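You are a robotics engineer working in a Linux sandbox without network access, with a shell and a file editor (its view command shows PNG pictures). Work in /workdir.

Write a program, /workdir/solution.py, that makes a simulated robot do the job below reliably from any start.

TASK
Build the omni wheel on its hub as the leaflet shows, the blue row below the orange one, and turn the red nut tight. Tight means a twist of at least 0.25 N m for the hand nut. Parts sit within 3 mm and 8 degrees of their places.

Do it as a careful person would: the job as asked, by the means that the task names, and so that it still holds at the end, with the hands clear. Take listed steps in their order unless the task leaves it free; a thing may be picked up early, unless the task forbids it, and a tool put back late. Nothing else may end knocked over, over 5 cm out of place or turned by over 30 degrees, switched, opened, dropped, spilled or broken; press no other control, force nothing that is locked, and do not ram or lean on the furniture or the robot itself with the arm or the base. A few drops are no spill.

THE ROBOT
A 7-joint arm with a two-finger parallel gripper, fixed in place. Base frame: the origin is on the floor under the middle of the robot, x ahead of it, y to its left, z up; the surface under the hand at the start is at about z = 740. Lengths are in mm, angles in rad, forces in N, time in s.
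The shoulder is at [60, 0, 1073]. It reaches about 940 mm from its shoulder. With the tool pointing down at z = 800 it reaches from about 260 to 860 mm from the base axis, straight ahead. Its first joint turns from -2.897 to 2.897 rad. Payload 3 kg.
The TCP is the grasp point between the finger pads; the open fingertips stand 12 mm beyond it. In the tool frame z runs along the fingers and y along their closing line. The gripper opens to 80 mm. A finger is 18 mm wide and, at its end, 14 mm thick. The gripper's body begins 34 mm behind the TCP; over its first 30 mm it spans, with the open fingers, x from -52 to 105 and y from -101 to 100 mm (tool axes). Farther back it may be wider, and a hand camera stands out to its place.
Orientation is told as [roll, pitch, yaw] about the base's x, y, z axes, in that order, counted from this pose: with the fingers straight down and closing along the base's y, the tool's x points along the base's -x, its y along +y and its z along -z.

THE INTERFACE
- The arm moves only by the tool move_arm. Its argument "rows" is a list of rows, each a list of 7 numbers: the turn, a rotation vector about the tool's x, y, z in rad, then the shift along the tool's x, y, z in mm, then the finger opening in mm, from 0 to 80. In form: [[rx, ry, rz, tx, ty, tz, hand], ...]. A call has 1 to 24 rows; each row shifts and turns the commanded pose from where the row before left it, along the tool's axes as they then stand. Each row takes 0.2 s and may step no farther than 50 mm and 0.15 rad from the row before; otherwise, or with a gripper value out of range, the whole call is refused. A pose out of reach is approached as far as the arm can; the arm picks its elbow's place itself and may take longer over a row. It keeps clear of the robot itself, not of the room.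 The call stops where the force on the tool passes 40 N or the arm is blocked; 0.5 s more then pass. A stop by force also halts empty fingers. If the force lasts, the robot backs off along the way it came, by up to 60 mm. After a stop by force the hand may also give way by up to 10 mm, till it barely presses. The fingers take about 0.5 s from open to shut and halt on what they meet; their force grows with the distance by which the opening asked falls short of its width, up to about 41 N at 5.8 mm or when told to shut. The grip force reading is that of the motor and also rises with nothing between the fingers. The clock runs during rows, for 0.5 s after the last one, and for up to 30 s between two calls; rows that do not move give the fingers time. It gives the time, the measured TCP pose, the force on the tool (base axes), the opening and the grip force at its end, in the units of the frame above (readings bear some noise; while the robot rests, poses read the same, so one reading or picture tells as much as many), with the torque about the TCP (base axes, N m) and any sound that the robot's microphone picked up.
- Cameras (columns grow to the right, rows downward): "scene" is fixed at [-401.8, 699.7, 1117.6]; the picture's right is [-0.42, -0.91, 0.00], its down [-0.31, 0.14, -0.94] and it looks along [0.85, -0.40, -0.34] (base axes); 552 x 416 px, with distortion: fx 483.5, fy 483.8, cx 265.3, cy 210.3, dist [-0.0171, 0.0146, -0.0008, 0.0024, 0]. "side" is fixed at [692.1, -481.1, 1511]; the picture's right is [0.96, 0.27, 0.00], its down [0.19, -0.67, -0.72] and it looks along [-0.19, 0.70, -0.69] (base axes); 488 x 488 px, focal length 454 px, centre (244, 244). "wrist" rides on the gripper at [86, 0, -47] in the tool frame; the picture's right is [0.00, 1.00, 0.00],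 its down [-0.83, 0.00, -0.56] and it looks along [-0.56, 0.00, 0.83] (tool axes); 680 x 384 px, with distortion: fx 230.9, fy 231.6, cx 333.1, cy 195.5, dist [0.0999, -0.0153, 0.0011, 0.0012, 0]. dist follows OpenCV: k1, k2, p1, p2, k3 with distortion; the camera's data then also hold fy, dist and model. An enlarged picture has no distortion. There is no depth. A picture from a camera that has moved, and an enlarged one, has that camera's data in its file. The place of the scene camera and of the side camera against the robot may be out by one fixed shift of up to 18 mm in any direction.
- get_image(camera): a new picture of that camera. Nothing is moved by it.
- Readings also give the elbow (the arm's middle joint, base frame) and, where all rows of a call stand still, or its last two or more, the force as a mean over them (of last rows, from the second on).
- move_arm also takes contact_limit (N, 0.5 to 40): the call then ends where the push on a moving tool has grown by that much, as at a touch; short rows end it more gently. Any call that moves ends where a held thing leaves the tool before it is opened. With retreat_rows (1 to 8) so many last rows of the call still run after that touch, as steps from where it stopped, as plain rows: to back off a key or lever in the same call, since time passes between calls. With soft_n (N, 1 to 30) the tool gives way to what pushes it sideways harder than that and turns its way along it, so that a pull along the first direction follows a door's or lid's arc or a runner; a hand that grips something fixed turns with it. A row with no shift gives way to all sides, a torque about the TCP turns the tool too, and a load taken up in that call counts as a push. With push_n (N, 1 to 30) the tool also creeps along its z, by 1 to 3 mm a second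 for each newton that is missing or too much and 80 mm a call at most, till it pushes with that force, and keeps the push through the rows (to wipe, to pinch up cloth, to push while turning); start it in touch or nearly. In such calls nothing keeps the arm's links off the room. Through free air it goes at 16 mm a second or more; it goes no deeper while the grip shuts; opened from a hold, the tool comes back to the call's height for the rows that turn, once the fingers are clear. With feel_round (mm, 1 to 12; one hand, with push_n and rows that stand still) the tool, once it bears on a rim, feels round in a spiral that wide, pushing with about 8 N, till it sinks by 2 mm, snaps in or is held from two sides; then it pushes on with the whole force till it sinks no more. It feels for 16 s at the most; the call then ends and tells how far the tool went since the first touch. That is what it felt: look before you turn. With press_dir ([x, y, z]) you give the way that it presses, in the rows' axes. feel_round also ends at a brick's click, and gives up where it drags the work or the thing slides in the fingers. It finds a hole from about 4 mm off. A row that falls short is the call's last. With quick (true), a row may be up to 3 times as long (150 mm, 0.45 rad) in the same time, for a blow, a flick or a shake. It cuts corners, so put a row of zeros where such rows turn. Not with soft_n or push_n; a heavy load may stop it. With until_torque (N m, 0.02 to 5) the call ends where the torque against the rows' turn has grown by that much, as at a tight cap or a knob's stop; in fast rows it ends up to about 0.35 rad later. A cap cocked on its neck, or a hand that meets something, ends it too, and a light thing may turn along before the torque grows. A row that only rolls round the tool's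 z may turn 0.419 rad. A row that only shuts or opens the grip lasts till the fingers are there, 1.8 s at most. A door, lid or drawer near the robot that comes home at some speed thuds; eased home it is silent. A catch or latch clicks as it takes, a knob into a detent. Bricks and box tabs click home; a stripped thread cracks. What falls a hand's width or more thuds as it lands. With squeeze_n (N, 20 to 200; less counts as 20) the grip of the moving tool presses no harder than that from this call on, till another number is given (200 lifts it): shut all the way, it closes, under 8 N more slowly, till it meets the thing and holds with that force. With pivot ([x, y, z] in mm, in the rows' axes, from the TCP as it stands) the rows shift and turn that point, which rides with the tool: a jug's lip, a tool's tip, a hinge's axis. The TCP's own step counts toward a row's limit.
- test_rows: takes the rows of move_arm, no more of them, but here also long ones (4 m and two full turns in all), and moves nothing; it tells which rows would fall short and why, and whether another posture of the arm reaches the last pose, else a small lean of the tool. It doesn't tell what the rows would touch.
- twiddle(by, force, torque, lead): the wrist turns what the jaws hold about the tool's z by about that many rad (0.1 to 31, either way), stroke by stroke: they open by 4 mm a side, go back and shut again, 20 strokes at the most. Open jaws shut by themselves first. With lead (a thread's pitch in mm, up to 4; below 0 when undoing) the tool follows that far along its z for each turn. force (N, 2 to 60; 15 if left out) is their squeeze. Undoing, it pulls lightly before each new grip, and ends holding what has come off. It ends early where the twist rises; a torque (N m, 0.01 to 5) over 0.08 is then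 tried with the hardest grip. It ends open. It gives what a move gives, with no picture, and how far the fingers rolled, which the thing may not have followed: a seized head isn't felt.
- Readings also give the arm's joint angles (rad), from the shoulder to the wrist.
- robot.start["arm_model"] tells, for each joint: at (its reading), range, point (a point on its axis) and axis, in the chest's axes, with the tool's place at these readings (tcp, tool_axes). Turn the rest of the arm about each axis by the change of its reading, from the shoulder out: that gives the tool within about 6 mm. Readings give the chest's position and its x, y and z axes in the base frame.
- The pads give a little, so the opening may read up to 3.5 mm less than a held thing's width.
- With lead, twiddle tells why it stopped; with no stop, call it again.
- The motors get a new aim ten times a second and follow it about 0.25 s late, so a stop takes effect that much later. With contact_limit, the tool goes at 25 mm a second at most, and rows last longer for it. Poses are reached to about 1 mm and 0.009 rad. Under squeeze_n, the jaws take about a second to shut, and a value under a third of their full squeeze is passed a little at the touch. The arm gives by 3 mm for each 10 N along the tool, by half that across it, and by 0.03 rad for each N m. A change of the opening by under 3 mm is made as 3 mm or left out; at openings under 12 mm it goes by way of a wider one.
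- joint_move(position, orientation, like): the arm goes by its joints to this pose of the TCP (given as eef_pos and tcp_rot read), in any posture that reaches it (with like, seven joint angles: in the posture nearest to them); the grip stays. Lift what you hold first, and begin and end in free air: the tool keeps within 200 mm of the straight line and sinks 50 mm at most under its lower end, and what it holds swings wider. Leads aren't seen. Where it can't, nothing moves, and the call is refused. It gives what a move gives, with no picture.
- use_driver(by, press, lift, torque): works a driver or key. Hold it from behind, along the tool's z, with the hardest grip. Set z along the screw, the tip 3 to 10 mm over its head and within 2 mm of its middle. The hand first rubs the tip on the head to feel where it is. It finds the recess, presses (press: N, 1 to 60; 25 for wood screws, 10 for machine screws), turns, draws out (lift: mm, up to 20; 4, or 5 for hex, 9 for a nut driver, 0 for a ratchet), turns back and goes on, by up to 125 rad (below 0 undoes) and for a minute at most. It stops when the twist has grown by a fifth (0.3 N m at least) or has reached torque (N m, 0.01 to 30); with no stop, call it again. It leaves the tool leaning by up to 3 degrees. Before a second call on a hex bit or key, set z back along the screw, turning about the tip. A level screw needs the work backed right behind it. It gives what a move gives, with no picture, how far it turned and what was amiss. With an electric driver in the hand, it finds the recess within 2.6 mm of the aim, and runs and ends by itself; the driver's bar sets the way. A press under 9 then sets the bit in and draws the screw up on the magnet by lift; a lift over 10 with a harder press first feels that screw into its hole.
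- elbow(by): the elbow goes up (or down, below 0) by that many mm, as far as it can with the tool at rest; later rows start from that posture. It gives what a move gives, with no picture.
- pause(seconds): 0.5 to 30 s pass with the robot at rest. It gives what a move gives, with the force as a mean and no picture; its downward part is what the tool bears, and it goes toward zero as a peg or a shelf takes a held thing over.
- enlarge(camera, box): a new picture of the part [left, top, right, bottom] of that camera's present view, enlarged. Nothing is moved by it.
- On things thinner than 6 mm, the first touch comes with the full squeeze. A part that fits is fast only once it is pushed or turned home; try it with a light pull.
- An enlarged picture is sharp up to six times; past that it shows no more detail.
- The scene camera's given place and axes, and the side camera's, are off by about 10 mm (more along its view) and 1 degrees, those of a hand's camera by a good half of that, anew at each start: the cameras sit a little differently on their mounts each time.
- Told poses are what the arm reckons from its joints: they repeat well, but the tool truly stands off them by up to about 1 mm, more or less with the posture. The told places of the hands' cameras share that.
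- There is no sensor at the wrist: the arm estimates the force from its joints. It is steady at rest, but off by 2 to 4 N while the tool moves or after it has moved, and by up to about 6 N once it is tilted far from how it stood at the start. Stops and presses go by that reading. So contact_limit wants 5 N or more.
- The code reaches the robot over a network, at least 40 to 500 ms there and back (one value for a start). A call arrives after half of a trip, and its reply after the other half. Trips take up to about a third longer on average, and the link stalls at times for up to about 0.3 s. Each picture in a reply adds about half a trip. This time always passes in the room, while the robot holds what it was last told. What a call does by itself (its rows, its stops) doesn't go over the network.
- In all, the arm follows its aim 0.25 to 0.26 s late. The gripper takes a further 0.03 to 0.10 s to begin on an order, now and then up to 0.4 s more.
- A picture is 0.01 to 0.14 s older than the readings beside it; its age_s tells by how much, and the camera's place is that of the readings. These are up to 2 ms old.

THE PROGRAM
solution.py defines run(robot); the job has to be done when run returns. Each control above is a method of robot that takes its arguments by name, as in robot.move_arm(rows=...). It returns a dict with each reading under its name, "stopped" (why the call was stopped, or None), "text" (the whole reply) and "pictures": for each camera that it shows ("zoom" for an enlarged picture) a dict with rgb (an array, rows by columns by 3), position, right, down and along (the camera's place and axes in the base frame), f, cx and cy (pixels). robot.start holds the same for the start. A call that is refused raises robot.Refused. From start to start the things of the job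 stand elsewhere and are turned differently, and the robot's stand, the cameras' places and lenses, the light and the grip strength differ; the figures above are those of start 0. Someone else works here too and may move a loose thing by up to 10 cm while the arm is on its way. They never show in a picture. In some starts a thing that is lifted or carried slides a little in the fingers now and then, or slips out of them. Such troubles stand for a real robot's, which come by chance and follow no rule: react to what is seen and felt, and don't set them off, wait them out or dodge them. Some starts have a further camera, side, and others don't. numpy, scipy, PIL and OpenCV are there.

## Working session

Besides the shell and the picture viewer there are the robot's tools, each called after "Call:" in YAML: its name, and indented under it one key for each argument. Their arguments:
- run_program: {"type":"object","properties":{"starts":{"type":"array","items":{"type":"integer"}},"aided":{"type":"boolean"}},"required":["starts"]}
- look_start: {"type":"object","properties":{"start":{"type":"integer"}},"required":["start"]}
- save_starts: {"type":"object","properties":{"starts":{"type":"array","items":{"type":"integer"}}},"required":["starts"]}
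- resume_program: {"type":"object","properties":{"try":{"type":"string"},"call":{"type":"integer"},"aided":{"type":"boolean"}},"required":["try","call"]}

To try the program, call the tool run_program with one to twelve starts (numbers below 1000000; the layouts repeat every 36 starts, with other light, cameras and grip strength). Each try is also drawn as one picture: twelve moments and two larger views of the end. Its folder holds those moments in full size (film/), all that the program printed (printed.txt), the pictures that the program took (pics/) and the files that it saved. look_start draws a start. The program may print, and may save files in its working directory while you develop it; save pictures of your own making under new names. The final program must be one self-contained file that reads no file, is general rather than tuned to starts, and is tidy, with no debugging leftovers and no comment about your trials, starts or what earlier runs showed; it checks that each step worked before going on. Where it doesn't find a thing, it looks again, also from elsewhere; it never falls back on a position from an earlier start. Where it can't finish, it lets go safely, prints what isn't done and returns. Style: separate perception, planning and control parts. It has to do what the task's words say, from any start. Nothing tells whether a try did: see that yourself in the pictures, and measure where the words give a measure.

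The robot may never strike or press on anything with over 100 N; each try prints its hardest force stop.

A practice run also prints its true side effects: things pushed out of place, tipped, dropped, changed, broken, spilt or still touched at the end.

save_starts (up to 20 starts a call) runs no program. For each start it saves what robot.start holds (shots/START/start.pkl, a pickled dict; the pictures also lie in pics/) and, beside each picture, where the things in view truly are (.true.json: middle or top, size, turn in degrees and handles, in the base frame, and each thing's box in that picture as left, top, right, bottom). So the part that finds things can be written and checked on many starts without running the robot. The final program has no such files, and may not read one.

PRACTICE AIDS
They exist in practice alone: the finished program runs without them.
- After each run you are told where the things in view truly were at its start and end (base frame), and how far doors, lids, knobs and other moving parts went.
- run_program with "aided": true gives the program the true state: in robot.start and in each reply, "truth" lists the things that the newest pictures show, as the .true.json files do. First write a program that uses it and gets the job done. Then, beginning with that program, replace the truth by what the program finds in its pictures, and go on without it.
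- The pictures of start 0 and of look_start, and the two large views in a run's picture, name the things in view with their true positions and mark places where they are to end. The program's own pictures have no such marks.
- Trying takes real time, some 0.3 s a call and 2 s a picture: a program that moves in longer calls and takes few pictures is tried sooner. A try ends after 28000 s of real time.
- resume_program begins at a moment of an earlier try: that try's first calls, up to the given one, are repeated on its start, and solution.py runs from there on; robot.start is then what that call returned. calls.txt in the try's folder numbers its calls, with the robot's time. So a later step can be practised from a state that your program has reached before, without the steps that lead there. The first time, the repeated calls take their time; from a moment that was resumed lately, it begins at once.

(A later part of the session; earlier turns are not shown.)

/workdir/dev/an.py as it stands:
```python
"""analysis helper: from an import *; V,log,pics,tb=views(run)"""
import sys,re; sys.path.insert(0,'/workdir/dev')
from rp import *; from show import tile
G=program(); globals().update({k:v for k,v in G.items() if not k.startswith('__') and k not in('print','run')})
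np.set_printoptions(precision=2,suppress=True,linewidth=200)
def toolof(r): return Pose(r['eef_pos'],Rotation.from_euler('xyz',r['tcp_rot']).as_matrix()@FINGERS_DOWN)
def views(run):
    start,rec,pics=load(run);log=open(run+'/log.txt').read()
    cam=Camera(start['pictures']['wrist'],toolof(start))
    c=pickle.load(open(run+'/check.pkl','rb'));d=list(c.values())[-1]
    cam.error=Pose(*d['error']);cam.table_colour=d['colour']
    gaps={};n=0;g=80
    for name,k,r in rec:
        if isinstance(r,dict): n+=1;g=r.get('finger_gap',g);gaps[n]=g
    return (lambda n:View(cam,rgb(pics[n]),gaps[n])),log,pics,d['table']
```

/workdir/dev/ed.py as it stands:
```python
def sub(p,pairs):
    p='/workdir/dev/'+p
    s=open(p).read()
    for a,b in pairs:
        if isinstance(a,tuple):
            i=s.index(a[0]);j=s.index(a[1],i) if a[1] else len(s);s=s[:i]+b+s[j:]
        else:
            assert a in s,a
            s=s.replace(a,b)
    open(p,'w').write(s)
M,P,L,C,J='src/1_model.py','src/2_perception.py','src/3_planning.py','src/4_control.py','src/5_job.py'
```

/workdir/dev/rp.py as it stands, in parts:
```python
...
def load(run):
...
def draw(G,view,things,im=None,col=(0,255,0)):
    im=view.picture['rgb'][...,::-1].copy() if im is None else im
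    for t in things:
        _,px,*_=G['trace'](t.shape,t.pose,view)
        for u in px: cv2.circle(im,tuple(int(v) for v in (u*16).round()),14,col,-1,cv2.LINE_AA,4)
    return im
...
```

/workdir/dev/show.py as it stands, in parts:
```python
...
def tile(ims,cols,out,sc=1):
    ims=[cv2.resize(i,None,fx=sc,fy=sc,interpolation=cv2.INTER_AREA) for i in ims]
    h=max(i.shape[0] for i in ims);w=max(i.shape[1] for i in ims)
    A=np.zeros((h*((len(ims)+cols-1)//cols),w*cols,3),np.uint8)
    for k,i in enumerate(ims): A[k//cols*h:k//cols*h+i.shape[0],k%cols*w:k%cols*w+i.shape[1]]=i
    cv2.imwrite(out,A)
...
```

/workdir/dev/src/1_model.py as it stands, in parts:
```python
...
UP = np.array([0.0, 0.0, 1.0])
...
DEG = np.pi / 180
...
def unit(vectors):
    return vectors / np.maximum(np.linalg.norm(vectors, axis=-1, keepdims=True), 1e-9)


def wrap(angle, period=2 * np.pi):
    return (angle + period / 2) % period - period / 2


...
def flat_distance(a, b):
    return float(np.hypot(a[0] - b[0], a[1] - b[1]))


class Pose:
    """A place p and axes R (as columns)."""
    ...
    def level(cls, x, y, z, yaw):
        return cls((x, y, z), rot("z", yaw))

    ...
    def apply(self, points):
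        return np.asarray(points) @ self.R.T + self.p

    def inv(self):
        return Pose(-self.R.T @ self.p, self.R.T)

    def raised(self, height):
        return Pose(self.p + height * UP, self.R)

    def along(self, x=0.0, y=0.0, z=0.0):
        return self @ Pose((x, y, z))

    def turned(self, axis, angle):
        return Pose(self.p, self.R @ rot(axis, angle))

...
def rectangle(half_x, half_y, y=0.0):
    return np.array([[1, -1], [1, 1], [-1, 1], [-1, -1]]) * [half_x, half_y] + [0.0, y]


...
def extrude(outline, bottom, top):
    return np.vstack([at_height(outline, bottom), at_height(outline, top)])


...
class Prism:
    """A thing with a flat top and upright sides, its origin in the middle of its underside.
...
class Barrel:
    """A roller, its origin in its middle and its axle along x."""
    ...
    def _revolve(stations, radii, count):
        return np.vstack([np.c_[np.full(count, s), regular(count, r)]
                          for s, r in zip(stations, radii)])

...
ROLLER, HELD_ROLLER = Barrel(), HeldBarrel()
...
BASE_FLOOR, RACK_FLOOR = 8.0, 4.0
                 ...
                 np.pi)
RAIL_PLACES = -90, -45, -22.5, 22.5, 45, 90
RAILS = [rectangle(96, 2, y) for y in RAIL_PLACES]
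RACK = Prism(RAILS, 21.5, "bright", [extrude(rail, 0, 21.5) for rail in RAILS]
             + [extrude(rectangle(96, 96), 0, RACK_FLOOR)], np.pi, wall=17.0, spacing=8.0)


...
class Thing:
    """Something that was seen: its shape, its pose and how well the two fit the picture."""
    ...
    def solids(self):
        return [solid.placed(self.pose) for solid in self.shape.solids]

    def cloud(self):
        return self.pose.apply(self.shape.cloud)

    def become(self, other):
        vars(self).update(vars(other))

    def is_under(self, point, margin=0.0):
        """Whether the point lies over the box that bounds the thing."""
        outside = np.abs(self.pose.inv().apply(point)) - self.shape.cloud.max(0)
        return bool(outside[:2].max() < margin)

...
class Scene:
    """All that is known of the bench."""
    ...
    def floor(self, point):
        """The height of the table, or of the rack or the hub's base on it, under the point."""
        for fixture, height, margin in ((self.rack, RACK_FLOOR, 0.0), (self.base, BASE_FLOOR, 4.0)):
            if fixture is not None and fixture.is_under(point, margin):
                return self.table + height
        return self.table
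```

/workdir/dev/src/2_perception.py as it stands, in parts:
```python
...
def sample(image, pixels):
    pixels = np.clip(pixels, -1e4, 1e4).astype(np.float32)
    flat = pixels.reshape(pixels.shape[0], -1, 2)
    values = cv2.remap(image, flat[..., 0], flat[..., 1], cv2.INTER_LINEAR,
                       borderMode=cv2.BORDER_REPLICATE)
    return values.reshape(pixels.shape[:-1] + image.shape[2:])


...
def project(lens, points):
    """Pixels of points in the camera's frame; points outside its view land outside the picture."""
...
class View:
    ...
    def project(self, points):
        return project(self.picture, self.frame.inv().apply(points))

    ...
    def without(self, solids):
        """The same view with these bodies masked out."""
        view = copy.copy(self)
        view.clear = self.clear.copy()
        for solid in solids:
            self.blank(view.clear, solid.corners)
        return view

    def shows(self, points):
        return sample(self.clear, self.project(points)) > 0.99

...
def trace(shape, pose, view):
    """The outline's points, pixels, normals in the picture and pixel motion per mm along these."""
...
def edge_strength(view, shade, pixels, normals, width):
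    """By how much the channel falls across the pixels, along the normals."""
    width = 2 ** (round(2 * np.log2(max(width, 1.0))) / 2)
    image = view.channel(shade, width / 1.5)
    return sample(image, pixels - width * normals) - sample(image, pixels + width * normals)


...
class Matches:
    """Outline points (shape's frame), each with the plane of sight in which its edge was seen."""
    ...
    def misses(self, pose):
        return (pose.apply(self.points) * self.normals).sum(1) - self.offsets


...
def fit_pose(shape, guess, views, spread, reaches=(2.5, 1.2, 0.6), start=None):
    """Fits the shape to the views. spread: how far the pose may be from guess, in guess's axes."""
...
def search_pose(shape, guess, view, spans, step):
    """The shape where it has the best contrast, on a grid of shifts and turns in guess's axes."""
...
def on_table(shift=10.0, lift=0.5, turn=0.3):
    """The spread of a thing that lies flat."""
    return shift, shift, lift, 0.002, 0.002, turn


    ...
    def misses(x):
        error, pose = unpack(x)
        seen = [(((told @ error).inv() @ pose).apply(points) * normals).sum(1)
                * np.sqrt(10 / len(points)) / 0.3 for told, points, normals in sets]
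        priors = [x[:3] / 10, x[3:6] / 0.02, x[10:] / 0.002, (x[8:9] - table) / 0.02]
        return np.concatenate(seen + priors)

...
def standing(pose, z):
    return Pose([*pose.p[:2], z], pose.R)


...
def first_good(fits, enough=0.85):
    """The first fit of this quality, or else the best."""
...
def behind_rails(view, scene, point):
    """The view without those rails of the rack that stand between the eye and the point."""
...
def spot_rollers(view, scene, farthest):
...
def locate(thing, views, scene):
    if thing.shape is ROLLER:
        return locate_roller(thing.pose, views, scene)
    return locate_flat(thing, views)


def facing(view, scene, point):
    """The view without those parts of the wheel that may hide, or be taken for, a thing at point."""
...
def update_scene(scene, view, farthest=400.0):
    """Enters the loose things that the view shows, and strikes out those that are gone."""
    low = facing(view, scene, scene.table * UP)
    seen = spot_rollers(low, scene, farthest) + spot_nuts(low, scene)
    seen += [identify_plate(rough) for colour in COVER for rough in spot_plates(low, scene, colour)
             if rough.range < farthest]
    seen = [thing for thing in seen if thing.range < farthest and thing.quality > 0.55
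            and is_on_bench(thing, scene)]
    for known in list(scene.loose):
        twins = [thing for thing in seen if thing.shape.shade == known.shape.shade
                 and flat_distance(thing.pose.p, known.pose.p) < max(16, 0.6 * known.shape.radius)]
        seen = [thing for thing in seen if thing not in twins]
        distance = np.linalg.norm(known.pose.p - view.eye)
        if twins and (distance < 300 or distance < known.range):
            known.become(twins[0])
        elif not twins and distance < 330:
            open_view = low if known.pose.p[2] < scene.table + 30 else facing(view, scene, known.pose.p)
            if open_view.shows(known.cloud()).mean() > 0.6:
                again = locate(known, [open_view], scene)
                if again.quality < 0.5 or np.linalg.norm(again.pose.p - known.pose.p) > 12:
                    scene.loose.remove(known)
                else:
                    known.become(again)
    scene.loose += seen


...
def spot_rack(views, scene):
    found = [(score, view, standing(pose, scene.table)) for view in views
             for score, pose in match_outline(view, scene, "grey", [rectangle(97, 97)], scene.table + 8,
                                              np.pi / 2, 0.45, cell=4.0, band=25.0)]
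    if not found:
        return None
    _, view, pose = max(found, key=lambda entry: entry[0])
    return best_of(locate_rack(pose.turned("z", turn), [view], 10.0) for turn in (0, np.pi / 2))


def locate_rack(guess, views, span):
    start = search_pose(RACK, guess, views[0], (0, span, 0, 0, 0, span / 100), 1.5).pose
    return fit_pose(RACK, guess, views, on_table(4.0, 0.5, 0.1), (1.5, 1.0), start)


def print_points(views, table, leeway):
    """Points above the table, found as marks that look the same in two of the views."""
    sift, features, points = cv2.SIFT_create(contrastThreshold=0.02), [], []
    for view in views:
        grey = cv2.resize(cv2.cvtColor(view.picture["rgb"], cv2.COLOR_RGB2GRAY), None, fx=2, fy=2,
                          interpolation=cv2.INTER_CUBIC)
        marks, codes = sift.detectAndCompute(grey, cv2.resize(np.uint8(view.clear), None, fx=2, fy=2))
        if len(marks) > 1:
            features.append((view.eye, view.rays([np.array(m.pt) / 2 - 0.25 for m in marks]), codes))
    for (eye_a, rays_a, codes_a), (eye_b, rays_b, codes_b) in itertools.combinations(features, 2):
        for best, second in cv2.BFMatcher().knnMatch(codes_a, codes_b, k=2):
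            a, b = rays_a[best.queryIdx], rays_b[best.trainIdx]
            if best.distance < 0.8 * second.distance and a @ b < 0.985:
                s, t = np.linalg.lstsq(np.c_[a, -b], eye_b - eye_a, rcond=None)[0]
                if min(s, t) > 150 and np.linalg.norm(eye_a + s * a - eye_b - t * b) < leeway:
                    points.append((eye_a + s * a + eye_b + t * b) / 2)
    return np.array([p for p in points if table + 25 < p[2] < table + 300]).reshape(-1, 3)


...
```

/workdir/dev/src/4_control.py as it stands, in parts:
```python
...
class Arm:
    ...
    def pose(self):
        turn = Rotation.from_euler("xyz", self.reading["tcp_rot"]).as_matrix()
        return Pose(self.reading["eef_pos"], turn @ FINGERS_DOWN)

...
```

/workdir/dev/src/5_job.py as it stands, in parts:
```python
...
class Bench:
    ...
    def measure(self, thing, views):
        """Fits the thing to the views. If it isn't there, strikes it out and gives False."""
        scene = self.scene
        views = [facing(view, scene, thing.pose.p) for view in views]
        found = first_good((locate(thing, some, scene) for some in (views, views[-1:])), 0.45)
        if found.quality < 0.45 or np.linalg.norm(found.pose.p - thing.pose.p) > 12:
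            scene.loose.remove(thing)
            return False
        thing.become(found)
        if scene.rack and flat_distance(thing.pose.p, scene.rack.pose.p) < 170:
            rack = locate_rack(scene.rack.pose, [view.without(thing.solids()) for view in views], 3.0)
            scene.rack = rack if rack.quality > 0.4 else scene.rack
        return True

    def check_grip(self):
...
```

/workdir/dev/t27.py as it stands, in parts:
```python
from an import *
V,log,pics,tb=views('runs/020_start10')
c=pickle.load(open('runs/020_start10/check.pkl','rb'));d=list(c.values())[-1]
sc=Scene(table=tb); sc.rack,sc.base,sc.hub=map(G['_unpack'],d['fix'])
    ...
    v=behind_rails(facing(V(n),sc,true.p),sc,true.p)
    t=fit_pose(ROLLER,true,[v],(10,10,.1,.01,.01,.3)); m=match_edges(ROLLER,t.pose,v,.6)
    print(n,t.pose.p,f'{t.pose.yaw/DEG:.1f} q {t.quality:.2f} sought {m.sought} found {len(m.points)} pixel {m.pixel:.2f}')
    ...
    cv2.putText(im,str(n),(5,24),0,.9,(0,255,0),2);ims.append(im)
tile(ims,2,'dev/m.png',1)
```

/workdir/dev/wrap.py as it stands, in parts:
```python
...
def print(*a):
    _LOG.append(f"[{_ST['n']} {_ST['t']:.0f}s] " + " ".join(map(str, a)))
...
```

```bash
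cd /workdir && cat > dev/t29.py <<'EOF'
from an import *
for s in (10,15,9,12):
    V,log,pics,tb=views(f'runs/020_start{s}')
    c=pickle.load(open(f'runs/020_start{s}/check.pkl','rb'))
    d=list(c.values())[0]
    sc=Scene(table=tb); sc.rack,sc.base,sc.hub=map(G['_unpack'],d['fix'])
    vs=[]
    for n in sorted(pics):
        if 'dist' not in pics[n] or n>440: continue
        v=V(n);r=np.linalg.norm(v.eye-sc.rack.pose.p);sh=v.shows(sc.rack.cloud()).mean()
        if r>360 or sh<.5: continue
        vs.append(v)
    for h in (12,14,15,16,17,18,20):
        R=Prism(RAILS,h,'bright',[extrude(r,0,h) for r in RAILS],np.pi,wall=h-4,spacing=8.)
        ts=[]
        for v in vs:
            g=standing(sc.rack.pose,tb);st=search_pose(R,g,v,(0,9,0,0,0,.05),1.5).pose
            ts.append(fit_pose(R,g,[v],on_table(4,.02,.1),(1.5,1.),st))
        o=np.array([(sc.rack.pose.inv()@t.pose).p for t in ts])
        print(s,h,len(vs),o.mean(0),o.std(0),np.mean([t.quality for t in ts]).round(2))
    if s==10:
        best=ts
EOF
python dev/t29.py
```

```text
10 12 8 [ 0.19  0.07 -0.17] [1.27 3.05 0.  ] 0.31
10 14 8 [ 0.53  0.81 -0.17] [1.04 1.98 0.  ] 0.44
10 15 8 [ 0.79  1.02 -0.17] [1.04 1.53 0.  ] 0.58
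10 16 8 [ 0.4   1.26 -0.17] [0.85 0.94 0.  ] 0.73
10 17 8 [ 0.52  1.49 -0.17] [0.83 0.59 0.  ] 0.81
10 18 8 [ 0.52  1.68 -0.17] [0.86 0.81 0.  ] 0.83
10 20 8 [ 0.48  2.11 -0.17] [1.06 1.99 0.  ] 0.79
15 12 8 [ 0.35 -4.66 -0.3 ] [1.41 3.67 0.  ] 0.4
15 14 8 [-0.19 -4.55 -0.3 ] [0.5  2.24 0.  ] 0.47
15 15 8 [ 0.08 -4.36 -0.3 ] [1.01 1.86 0.  ] 0.57
15 16 8 [ 0.43 -4.15 -0.3 ] [0.97 1.46 0.  ] 0.67
15 17 8 [ 0.07 -4.03 -0.3 ] [0.73 1.4  0.  ] 0.77
15 18 8 [ 0.04 -3.9  -0.3 ] [0.58 1.62 0.  ] 0.8
15 20 8 [ 0.1  -3.7  -0.31] [0.88 2.48 0.  ] 0.74
9 12 5 [ 0.26 -0.23 -0.05] [0.55 3.66 0.  ] 0.3
9 14 5 [ 0.19  0.01 -0.05] [0.42 2.48 0.  ] 0.41
9 15 5 [ 0.97  0.31 -0.05] [1.06 1.71 0.  ] 0.49
9 16 5 [ 1.41  0.41 -0.05] [0.89 1.04 0.  ] 0.63
9 17 5 [ 1.63  0.61 -0.05] [0.51 0.44 0.  ] 0.75
9 18 5 [ 1.19  0.83 -0.05] [0.95 0.33 0.  ] 0.79
9 20 5 [ 0.01  1.28 -0.05] [0.17 1.39 0.  ] 0.75
12 12 7 [ 0.33  1.16 -0.16] [0.59 2.87 0.  ] 0.33
12 14 7 [ 0.74  0.5  -0.16] [0.86 1.71 0.  ] 0.49
12 15 7 [ 0.73  0.03 -0.16] [1.01 1.01 0.  ] 0.6
12 16 7 [ 1.2  -0.25 -0.16] [1.24 0.68 0.  ] 0.71
12 17 7 [ 1.49 -0.63 -0.16] [1.14 0.72 0.  ] 0.8
12 18 7 [ 1.06 -1.04 -0.16] [1.08 1.1  0.  ] 0.83
12 20 7 [ 0.43 -1.83 -0.17] [0.84 2.17 0.  ] 0.76
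```

```bash
cd /workdir && cat > dev/t30.py <<'EOF'
from an import *
V,log,pics,tb=views('runs/020_start10')
c=pickle.load(open('runs/020_start10/check.pkl','rb'));d=list(c.values())[-1]
sc=Scene(table=tb); sc.rack,sc.base,sc.hub=map(G['_unpack'],d['fix'])
h=17.4
R=Prism(RAILS,h,'bright',[extrude(r,0,h) for r in RAILS],np.pi,wall=h-4,spacing=4.)
vs=[V(n) for n in (84,427,445,526,598,613,631)]
t=fit_pose(R,standing(sc.rack.pose,tb).along(y=1.5),vs,on_table(4,.02,.1),(1.5,1.));print(t.pose.p,t.pose.yaw/DEG,t.quality)
ims=[]
for n in (430,448,748,631,613,598):
    v=V(n);im=cv2.convertScaleAbs(v.picture['rgb'][...,::-1].copy(),alpha=1.3)
    if 'dist' in pics[n]:
        px=v.project(t.cloud());u=px.mean(0);s=min(660/np.ptp(px[:,0]),370/np.ptp(px[:,1]));A=np.array([[s,0,340-s*u[0]],[0,s,192-s*u[1]]])
        im=cv2.warpAffine(im,A,(680,384),flags=cv2.INTER_CUBIC)
    else: A=np.eye(3)[:2]
    for q in v.project(t.pose.apply(R.points)): cv2.circle(im,tuple(int(x) for x in np.clip(A@[*q,1],-999,9999)),1+('dist' not in pics[n]),(0,0,255),-1)
    cv2.putText(im,str(n),(5,24),0,.9,(0,255,0),2);ims.append(im)
tile(ims,2,'dev/m.png',1)
EOF
python dev/t30.py
```

```text
[624.81 151.18 740.68] 44.64978508864999 0.21768707482993196
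```

View /workdir/dev/m.png

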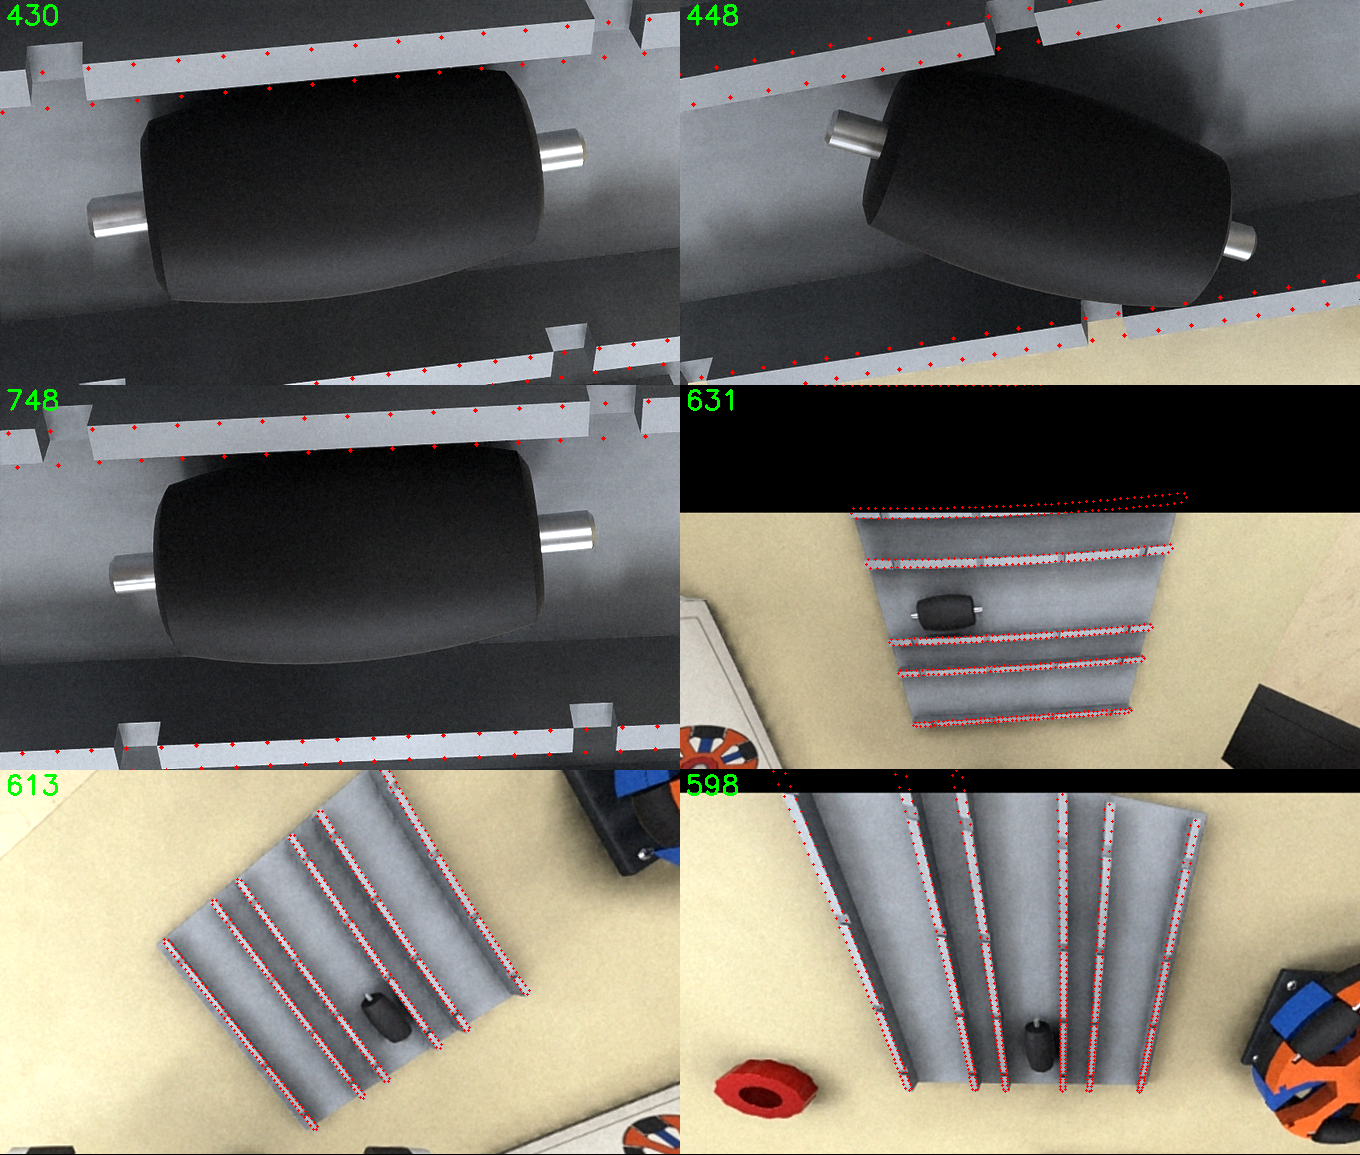

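```bash
cd /workdir && cat > dev/e33.py <<'EOF'
from ed import *
sub(M,[('''RAIL_PLACES = -90, -45, -22.5, 22.5, 45, 90
''','''RAIL_PLACES, RAIL_HEIGHT = (-90, -45, -22.5, 22.5, 45, 90), 17.4
'''),
('''RACK = Prism(RAILS, 21.5, "bright", [extrude(rail, 0, 21.5) for rail in RAILS]
             + [extrude(rectangle(96, 96), 0, RACK_FLOOR)], np.pi, wall=17.0, spacing=8.0)
''','''RACK = Prism(RAILS, RAIL_HEIGHT, "bright", [extrude(rail, 0, RAIL_HEIGHT) for rail in RAILS]
             + [extrude(rectangle(96, 96), 0, RACK_FLOOR)], np.pi, RAIL_HEIGHT - RACK_FLOOR, 8.0)
''')])
sub(P,[('''    low = facing(view, scene, scene.table * UP)
    seen = spot_rollers''','''    low = facing(view, scene, scene.table * UP)
    follow_rack(scene, low)
    seen = spot_rollers'''),
(('def locate_rack(','def print_points('),'''def locate_rack(guess, view, span):
    start = search_pose(RACK, guess, view, (0, span, 0, 0, 0, span / 100), 1.5).pose
    return fit_pose(RACK, guess, [view], on_table(4.0, 0.05, 0.1), (1.5, 1.0), start)


def follow_rack(scene, view):
    """Measures the rack anew, for it is loose, if the view shows it well."""
    rack = scene.rack
    if rack and np.linalg.norm(rack.pose.p - view.eye) < 320 and view.shows(rack.cloud()).mean() > 0.7:
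        found = locate_rack(standing(rack.pose, scene.table), view, 6.0)
        if found.quality < 0.55:
            found = spot_rack([view], scene)
        if found and found.quality > 0.55:
            rack.become(found)


'''),
('locate_rack(pose.turned("z", turn), [view], 10.0)','locate_rack(pose.turned("z", turn), view, 10.0)')])
sub(J,[('''        thing.become(found)
        if scene.rack and flat_distance(thing.pose.p, scene.rack.pose.p) < 170:
            rack = locate_rack(scene.rack.pose, [view.without(thing.solids()) for view in views], 3.0)
            scene.rack = rack if rack.quality > 0.4 else scene.rack
        return True
''','''        thing.become(found)
        return True
''')])
EOF
python dev/e33.py; cat > dev/cases.py <<'EOF'
"""collects the recorded roller picks: (run, call, overview, zoom, scene, true pose)"""
from an import *
import json
def truths(s):
    seen={}
    for f in glob.glob(f'/workdir/shots/{s%36}/pics/*.true.json'):
        for t in json.load(open(f))['things']:
            if 'roller' in t['name']: seen[tuple(t['centre'])]=t
    return list(seen.values())
def picks(run):
    s=int(run.split('start')[1]);V,log,pics,tb=views(run);T=truths(s)
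    C=pickle.load(open(run+'/check.pkl','rb'))
    for m in re.finditer(r'\[(\d+) \d+s\]  measured (?:False )?roller \[([-\d. ]+)\] yaw ([-\d.]+)',log):
        n=int(m[1]);p=np.array(m[2].split(),float)
        t=min(T,key=lambda t:np.linalg.norm(p-t['centre']))
        if np.linalg.norm(p-t['centre'])>9 or abs(wrap((float(m[3])-t['yaw'])*DEG,np.pi))>.3: continue
        d=C[max([k for k in C if k<n] or [min(C)])]
        sc=Scene(table=tb); sc.rack,sc.base,sc.hub=map(G['_unpack'],d['fix']);sc.mounted=list(map(G['_unpack'],d['mounted']))
        if 'dist' in pics[n]: n=max(k for k in pics if k<n and 'dist' not in pics[k])
        o=max(k for k in pics if k<n and 'dist' in pics[k])
        yield n,V(o),V(n),sc,Pose.level(*t['centre'],t['yaw']*DEG).raised(tb-740),t['tilt']
EOF
cat > dev/t31.py <<'EOF'
from cases import *
from multiprocessing import Pool
def one(run):
    out=[]
    for n,o,z,sc,true,tilt in picks(run):
        rack=sc.rack and sc.rack.is_under(true.p)
        if rack: follow_rack(sc,o)
        c=[t for t in spot_rollers(facing(o,sc,true.p),sc,400) if flat_distance(t.pose.p,true.p)<12]
        if not c: out.append((run,n,rack,None,None));continue
        vs=[facing(v,sc,true.p) for v in (o,z)]
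        f=first_good((locate(c[0],some,sc) for some in (vs,vs[-1:])),.45)
        e=lambda t:np.r_[true.inv().apply(t.pose.p),wrap(t.pose.yaw-true.yaw,np.pi)/DEG,t.pose.tilt/DEG-tilt,t.quality]
        out.append((run,n,rack,e(c[0]),e(f)))
    return out
if __name__=='__main__':
    R=sum(Pool(os.cpu_count()).map(one,sorted(glob.glob('runs/019_*')+glob.glob('runs/020_*'))),[])
    for run,n,rack,a,b in R:
        if rack or a is None or b[5]<.55 or np.abs(b[:3]).max()>2.5 or np.abs(b[3:5]).max()>4: print(run[5:],n,'RACK' if rack else '    ',a,b)
    for name,i in (('overview',3),('joint',4)):
        E=np.array([r[i] for r in R if r[3] is not None and not r[2]]);print(name,len(E),'rms',np.sqrt((E[:,:5]**2).mean(0)),'q',np.percentile(E[:,5],[0,5,50]))
EOF
nproc; time python dev/t31.py
```

```text
2
019_start0 88 RACK None None
019_start11 63      [ -0.88  -0.22  -1.1    1.38 -20.84   0.93] [ 0.33 -0.17  0.6  -0.12 -8.31  0.91]
019_start11 524 RACK [-0.   -0.49 -0.11  0.04 -2.88  0.83] [-0.39 -0.31 -0.38 -0.62  0.48  0.82]
019_start25 78      [-0.41  2.06 -0.08  4.98  0.    0.75] [1.29 3.96 3.06 6.82 7.09 0.88]
019_start25 413 RACK [-1.05  2.55  6.39 -0.75  5.36  0.68] [ 0.57  0.28 -0.08  0.52 -2.43  0.56]
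019_start25 562 RACK [-0.85  2.55  6.98 -0.02  5.81  0.71] [-0.39  0.33 -0.13  1.62 -2.82  0.47]
020_start10 430 RACK [ 0.12 -2.77  2.84  5.26  8.29  0.74] [ 0.26 -3.24  3.48  1.04  1.71  0.57]
020_start10 439 RACK [-0.13 -1.38  1.91  5.14  9.16  0.76] [-0.34 -1.46  0.74  9.99 14.43  0.47]
020_start10 448 RACK None None
020_start10 511      [ 0.13 -1.08 -0.1  -1.86  0.59  0.99] [-0.1  -2.07  0.09 -8.11  2.39  0.68]
020_start10 748 RACK [ 0.61 -1.05  1.11 -5.11 11.58  0.74] [-0.87 -0.35 -0.11 -0.9   0.42  0.53]
020_start10 757 RACK [ 0.18 -1.94  2.31  4.    6.83  0.73] [-0.7  -3.23 -0.04  6.81  0.68  0.47]
020_start10 831 RACK [-0.32 -0.15 -0.08  0.96  0.17  0.71] [ 0.41 -4.45  3.31 -3.92  1.36  0.46]
020_start10 843 RACK [ 0.05 -0.78 -0.08  0.98  0.05  0.71] [ 0.31 -0.27 -0.01  1.2   0.34  0.46]
020_start10 965 RACK [ 0.26 -0.7  -0.08  0.07  0.02  0.76] [ 0.4  -3.88  3.55 -4.92  4.16  0.46]
020_start10 974 RACK [ 0.43 -0.68 -0.08  0.52  0.05  0.7 ] [ 0.2  -0.3   0.01  0.43  0.06  0.58]
020_start12 437 RACK [-0.89  0.53 -0.08 -2.07  0.56  0.79] [-0.18  0.28 -0.03 -0.17  0.66  0.62]
020_start13 164      [ 0.84  0.29 -0.12 -0.06  0.2   0.92] [ 0.85  0.29 -0.12 -0.14  0.2   0.  ]
020_start13 441 RACK [-0.1   0.13 -0.11  0.57  0.05  0.81] [ 0.02 -0.03 -0.13  0.11  0.23  0.8 ]
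020_start15 469 RACK [-1.17 -2.05 -0.09  2.35 -2.89  0.83] [-0.6  -1.73  0.03  3.87 -2.86  0.68]
020_start25 98      None None
020_start25 398      [ 0.22 -0.53 -0.14  0.39  0.27  0.96] [ 0.15 -0.51 -0.14  0.28  0.24  0.  ]
020_start25 502 RACK [-1.04  2.16  6.36 -1.11  5.97  0.7 ] [-0.18 -0.01 -0.09  1.26 -2.49  0.54]
020_start28 50      None None
020_start28 70      [ -1.31   0.67  -3.09   1.44 -18.79   0.89] [-0.41  0.65 -1.05 -0.58 -4.04  0.82]
020_start3 50      [-0.49  0.11 -0.13  0.02  0.31  0.96] [-0.39  0.12 -0.13  0.14  0.31  0.  ]
020_start30 229      [ 1.05  0.82 -0.13 -0.85  0.27  0.94] [ 0.81 -0.01 -0.04 -0.69  0.33  0.53]
020_start8 89      [ 0.21 -1.55 -0.12  0.36  0.32  0.99] [-0.3  -2.41 -0.03  7.9   1.19  0.53]
020_start8 107      [  1.31   0.71  -0.14   0.54 -89.71   0.96] [  0.6    0.2   -0.3    0.42 -86.15   0.68]
020_start9 333 RACK [ 1.02 -4.28  9.49 -0.31  0.68  0.84] [-0.48 -0.62 -0.05 -1.82  1.79  0.66]
overview 214 rms [0.83 0.63 0.33 0.85 6.62] q [0.75 0.9  0.96]
joint 214 rms [0.67 0.67 0.29 1.12 6.02] q [0.   0.65 0.86]
real	1m10.337s
user	2m15.146s
sys	0m0.523s
```

```bash
cd /workdir && cat > dev/t32.py <<'EOF'
from cases import *
from multiprocessing import Pool
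OPT={}
def match_edges(shape, pose, view, reach):
    local, pixels, normals, slope, side = trace(shape, pose, view)
    scale = np.linalg.norm(slope, axis=1)
    pixel = 1 / np.median(scale) if len(scale) else 1.0
    reach = max(reach, 2.5 * pixel)
    keep = (side < 0.8 * pixel) | (side > 1.2 * reach)
    if keep.sum() < 8:
        return Matches(np.zeros((0, 3)), np.zeros((0, 3)), np.zeros(0), 0, pixel)
    local, pixels, normals, slope, scale = (a[keep] for a in (local, pixels, normals, slope, scale))
    width=reach / pixel / 4;half=12
    sharp=shape is ROLLER and pixel<.4
    if sharp and width>OPT['w']: half=int(12*width/OPT['w']);width=OPT['w']
    steps = np.linspace(-1, 1, 2*half+1)
    track = pixels[:, None] + steps[:, None] * reach / pixel * normals[:, None]
    strength = edge_strength(view, shape.shade, track, normals[:, None], width)
    if sharp and OPT['rev']: strength=np.maximum(strength,-OPT['rev']*strength)
    if sharp: strength=np.where(strength>OPT['cap'],OPT['cap']+.15*(strength-OPT['cap']),strength)
    best = 1 + np.argmax((strength * (1 - 0.4 * steps ** 2))[:, 1:-1], 1)
    rows = np.arange(len(best))
    before, peak, after = (strength[rows, best + i] for i in (-1, 0, 1))
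    fine = np.clip(0.5 * (before - after) / np.minimum(before - 2 * peak + after, -1e-9), -1, 1)
    shift = (steps[best] + fine / half) * reach / pixel / scale
    found = (peak > 0.04) & (peak > 1.25 * strength.min(1)) & (np.abs(fine) < 1)
    found &= sample(view.clear, track[rows, best]) > 0.99
    planes = unit(slope)
    offsets = (pose.apply(local) * planes).sum(1) + shift
    return Matches(local[found], planes[found], offsets[found], len(best), pixel)
VAR=[dict(w=99,rev=0,cap=9),dict(w=2.8,rev=0,cap=9),dict(w=2.8,rev=.7,cap=9),dict(w=2,rev=.7,cap=9),dict(w=2,rev=1,cap=.15),dict(w=4,rev=.7,cap=9)]
def one(run):
    out=[];G['match_edges']=match_edges
    for n,o,z,sc,true,tilt in picks(run):
        if tilt>10: continue
        rack=bool(sc.rack and sc.rack.is_under(true.p));OPT.update(VAR[0])
        if rack: follow_rack(sc,o)
        c=[t for t in spot_rollers(facing(o,sc,true.p),sc,400) if flat_distance(t.pose.p,true.p)<12] or [Thing(ROLLER,true.along(1,1))]
        vs=[facing(v,sc,true.p) for v in (o,z)]
        e=lambda t:np.r_[true.inv().apply(t.pose.p),wrap(t.pose.yaw-true.yaw,np.pi)/DEG,t.pose.tilt/DEG-tilt,t.quality]
        r=[]
        for v in VAR:
            OPT.update(v);r.append(e(first_good((locate(c[0],some,sc) for some in (vs,vs[-1:])),.45)))
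        out.append((run,n,rack,np.array(r)))
    return out
if __name__=='__main__':
    R=sum(Pool(2).map(one,sorted(glob.glob('runs/019_*')+glob.glob('runs/020_*'))),[])
    gone=[r for r in R if r[3][0,5]<.1];R=[r for r in R if r[3][0,5]>=.1]
    print('gone q',np.array([r[3][:,5] for r in gone]))
    for rack in (False,True):
      for i,v in enumerate(VAR):
        E=np.array([r[3][i] for r in R if r[2]==rack]);print(rack,v,len(E),'rms',np.sqrt((E[:,:5]**2).mean(0)),'max',np.abs(E[:,:5]).max(0),'q',np.percentile(E[:,5],[0,5,50]))
EOF
time python dev/t32.py
```

```text
gone q [[0.   0.   0.   0.   0.   0.  ]
 [0.   0.   0.   0.   0.   0.  ]
 [0.   0.   0.   0.   0.06 0.03]]
False {'w': 99, 'rev': 0, 'cap': 9} 209 rms [0.68 0.69 0.27 1.21 1.09] max [1.97 3.96 3.06 8.11 7.09] q [0.51 0.66 0.86]
False {'w': 2.8, 'rev': 0, 'cap': 9} 209 rms [0.68 0.7  0.33 1.01 1.06] max [1.98 4.01 3.1  8.15 7.16] q [0.53 0.66 0.86]
False {'w': 2.8, 'rev': 0.7, 'cap': 9} 209 rms [0.67 0.61 0.17 0.89 0.96] max [1.98 2.14 0.4  7.86 3.67] q [0.48 0.67 0.86]
False {'w': 2, 'rev': 0.7, 'cap': 9} 209 rms [0.68 0.62 0.22 0.94 1.11] max [1.98 2.94 2.03 8.01 7.91] q [0.51 0.67 0.86]
False {'w': 2, 'rev': 1, 'cap': 0.15} 209 rms [0.68 0.62 0.21 0.9  1.17] max [1.97 2.72 1.82 6.94 6.84] q [0.51 0.67 0.86]
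False {'w': 4, 'rev': 0.7, 'cap': 9} 209 rms [0.67 0.66 0.27 0.94 0.95] max [1.98 3.58 3.08 8.08 2.94] q [0.52 0.67 0.86]
True {'w': 99, 'rev': 0, 'cap': 9} 18 rms [0.56 2.37 1.83 4.57 4.44] max [ 1.53  6.2   4.89 12.75 14.43] q [0.46 0.46 0.56]
True {'w': 2.8, 'rev': 0, 'cap': 9} 18 rms [0.4  2.03 1.37 4.65 3.94] max [ 0.77  4.45  3.54 12.72 14.56] q [0.44 0.45 0.56]
True {'w': 2.8, 'rev': 0.7, 'cap': 9} 18 rms [0.4  1.29 0.74 2.7  1.97] max [0.82 3.84 2.7  7.53 6.38] q [0.47 0.51 0.61]
True {'w': 2, 'rev': 0.7, 'cap': 9} 18 rms [0.4  1.22 0.65 2.72 1.92] max [0.82 3.85 2.69 7.53 6.37] q [0.52 0.52 0.59]
True {'w': 2, 'rev': 1, 'cap': 0.15} 18 rms [0.49 1.6  1.15 3.09 2.45] max [ 1.53  6.16  4.84 11.85  8.86] q [0.51 0.52 0.59]
True {'w': 4, 'rev': 0.7, 'cap': 9} 18 rms [0.49 1.89 1.41 1.78 1.59] max [1.51 7.49 5.93 4.61 2.98] q [0.47 0.49 0.62]
real	1m27.797s
user	2m47.981s
sys	0m0.467s
```

```bash
cd /workdir && cat > dev/t33.py <<'EOF'
from t32 import *
G['match_edges']=match_edges
ims=[]
for run,ns in (('runs/020_start10',(511,430,757,831)),('runs/020_start8',(89,)),('runs/020_start15',(469,))):
    for n,o,z,sc,true,tilt in picks(run):
        if n not in ns: continue
        OPT.update(VAR[2]);follow_rack(sc,o)
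        c=[t for t in spot_rollers(facing(o,sc,true.p),sc,400) if flat_distance(t.pose.p,true.p)<12] or [Thing(ROLLER,true.along(1,1))]
        vs=[facing(v,sc,true.p) for v in (o,z)]
        t=first_good((locate(c[0],some,sc) for some in (vs,vs[-1:])),.45);v=behind_rails(vs[-1],sc,true.p)
        print(n,true.inv().apply(t.pose.p),wrap(t.pose.yaw-true.yaw,np.pi)/DEG,t.pose.tilt/DEG,t.quality)
        im=cv2.convertScaleAbs(v.picture['rgb'][...,::-1].copy(),alpha=1.8);im[v.clear<1]=im[v.clear<1]//4*3+np.uint8([0,0,40])
        im=draw(G,v,[t],im);m=match_edges(ROLLER,t.pose,v,.6)
        for q in v.project(t.pose.apply(m.points)): cv2.circle(im,tuple(int(x) for x in q),3,(0,255,255),-1)
        cv2.putText(im,str(n),(5,24),0,.9,(0,255,0),2);ims.append(im)
tile(ims,2,'dev/m.png',1)
EOF
python dev/t33.py
```

```text
430 [ 0.55 -0.89  0.05] 1.0098764698347502 1.351831350462776 0.5777777777777777
511 [-0.09 -2.14  0.12] -7.859959533143797 2.3630186673772196 0.6888888888888889
757 [-0.18 -1.23 -0.1 ] 0.19944802983369786 0.1149656842803135 0.5222222222222223
831 [ 0.4  -0.24  0.04] 1.489404562898174 1.4910302488979714 0.5444444444444444
89 [-0.6  -1.01 -0.11] -1.7793380518827544 1.9957137230803992 0.7
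469 [-0.6  -1.74  0.04] 3.854773539752681 0.11712971690279293 0.6666666666666666
```

View /workdir/dev/m.png

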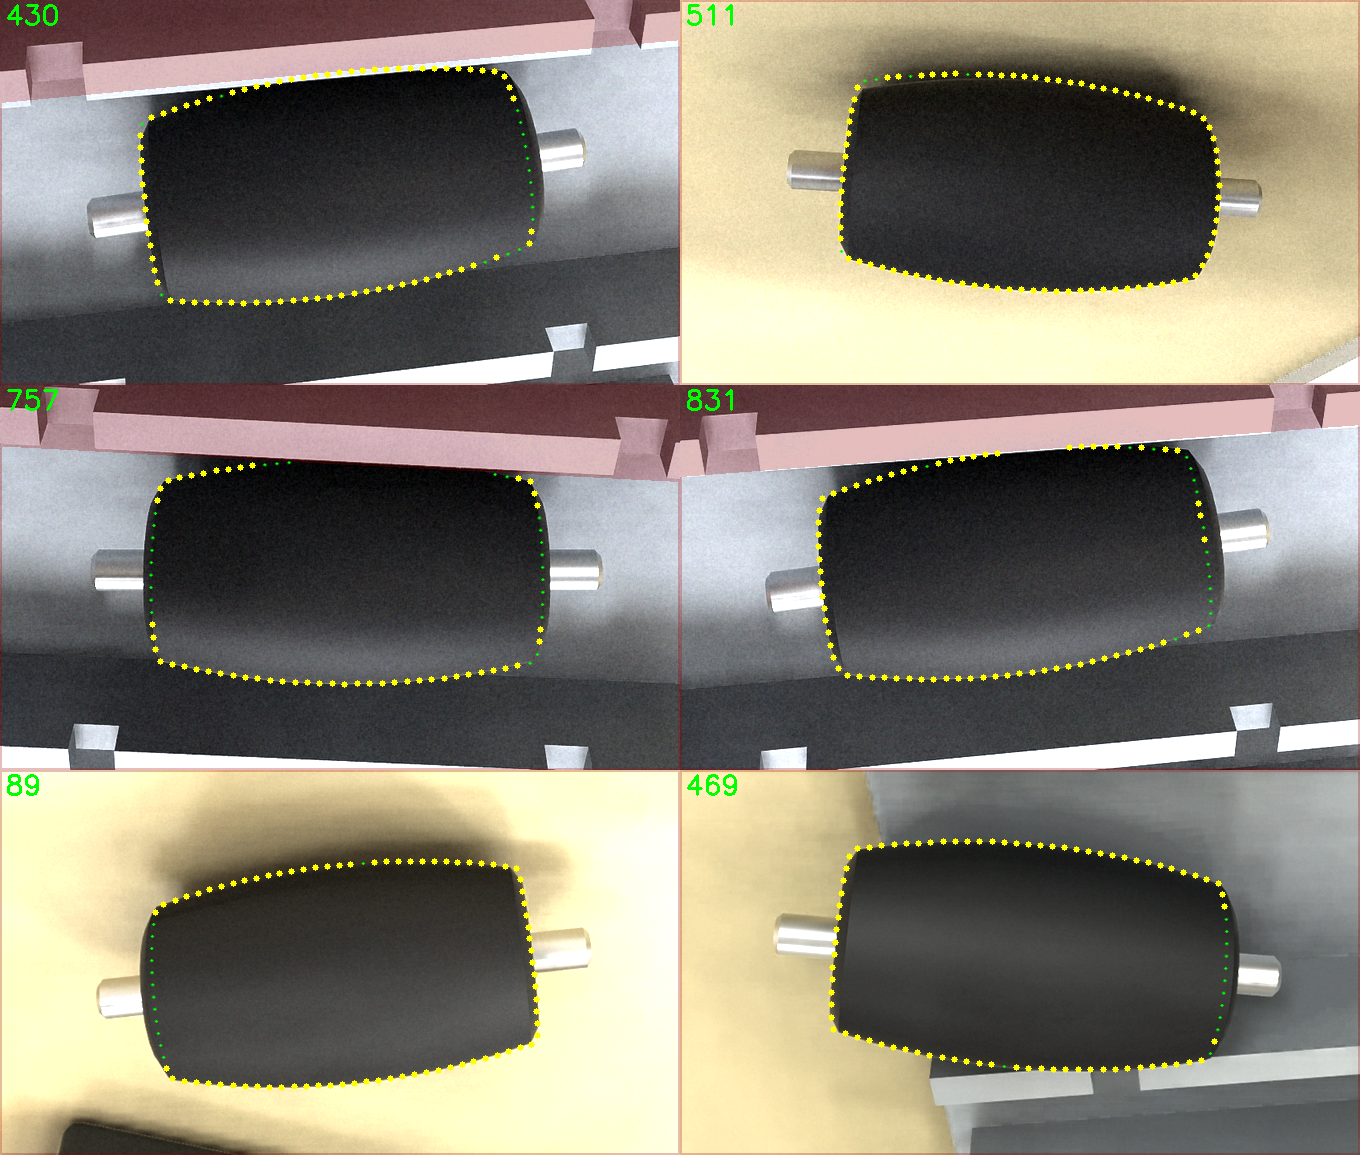

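```bash
cd /workdir && cat > dev/t34.py <<'EOF'
from t32 import *
from scipy.optimize import minimize
G['match_edges']=match_edges;OPT.update(VAR[2])
C=[]
for run in ['runs/020_start%d'%s for s in (10,8,15,25,3,9)]:
    k=0
    for n,o,z,sc,true,tilt in picks(run):
        if tilt>1: continue
        follow_rack(sc,o)
        vs=[behind_rails(facing(v,sc,true.p),sc,true.p) for v in (o,z)]
        t=locate(Thing(ROLLER,true),vs,sc)
        if t.quality<.45: continue
        side=abs(unit(t.pose.p-z.eye)@t.pose.R[:,0])<.4
        k+=not side
        if side or k<=3: C.append((side,vs[1],Pose.level(*t.pose.p[:2],sc.floor(t.pose.p)+10.9,t.pose.yaw)))
print(len(C),sum(c[0] for c in C))
def setshape(R0,drop,a,b,rb):
    st=np.linspace(-a,a,15);r=R0-drop*(st/18)**2
    ROLLER.skin=Barrel._revolve(np.r_[-b,st,b],np.r_[rb,r,rb],60)
def cost(x,show=False):
    setshape(*x);E=[];Q=[]
    for i,(side,v,p) in enumerate(C):
        t=fit_pose(ROLLER,p,[v],(10,10,.3,.01,.01,.3),(1.2,.6));m=match_edges(ROLLER,t.pose,v,.6)
        e=np.minimum(np.abs(m.misses(t.pose)),.4);E.append((e.sum()+.4*(m.sought-len(e)))/m.sought);Q.append(t.quality)
    S=np.array([c[0] for c in C]);E=np.array(E);Q=np.array(Q)
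    if show: print(np.round(x,2),'side',E[S].mean().round(3),Q[S].mean().round(2),'axial',E[~S].mean().round(3),Q[~S].mean().round(2))
    return E.mean()
cost([10.9,2.1,18,18.01,8.7],True)
x0=np.array([10.9,2.1,17.8,18.9,7.8]);cost(x0,True)
r=minimize(cost,x0,method='Nelder-Mead',options=dict(maxfev=150,initial_simplex=x0+np.vstack([np.zeros(5),np.diag([.15,.2,.3,-.3,-.6])])))
cost(r.x,True)
EOF
time python dev/t34.py
```

```text
39 21
[10.9   2.1  18.   18.01  8.7 ] side 0.142 0.78 axial 0.044 0.97
[10.9  2.1 17.8 18.9  7.8] side 0.079 0.95 axial 0.051 0.98
[10.87  2.14 17.89 18.87  7.16] side 0.062 0.96 axial 0.039 0.98
real	0m33.167s
user	0m32.645s
sys	0m0.290s
```

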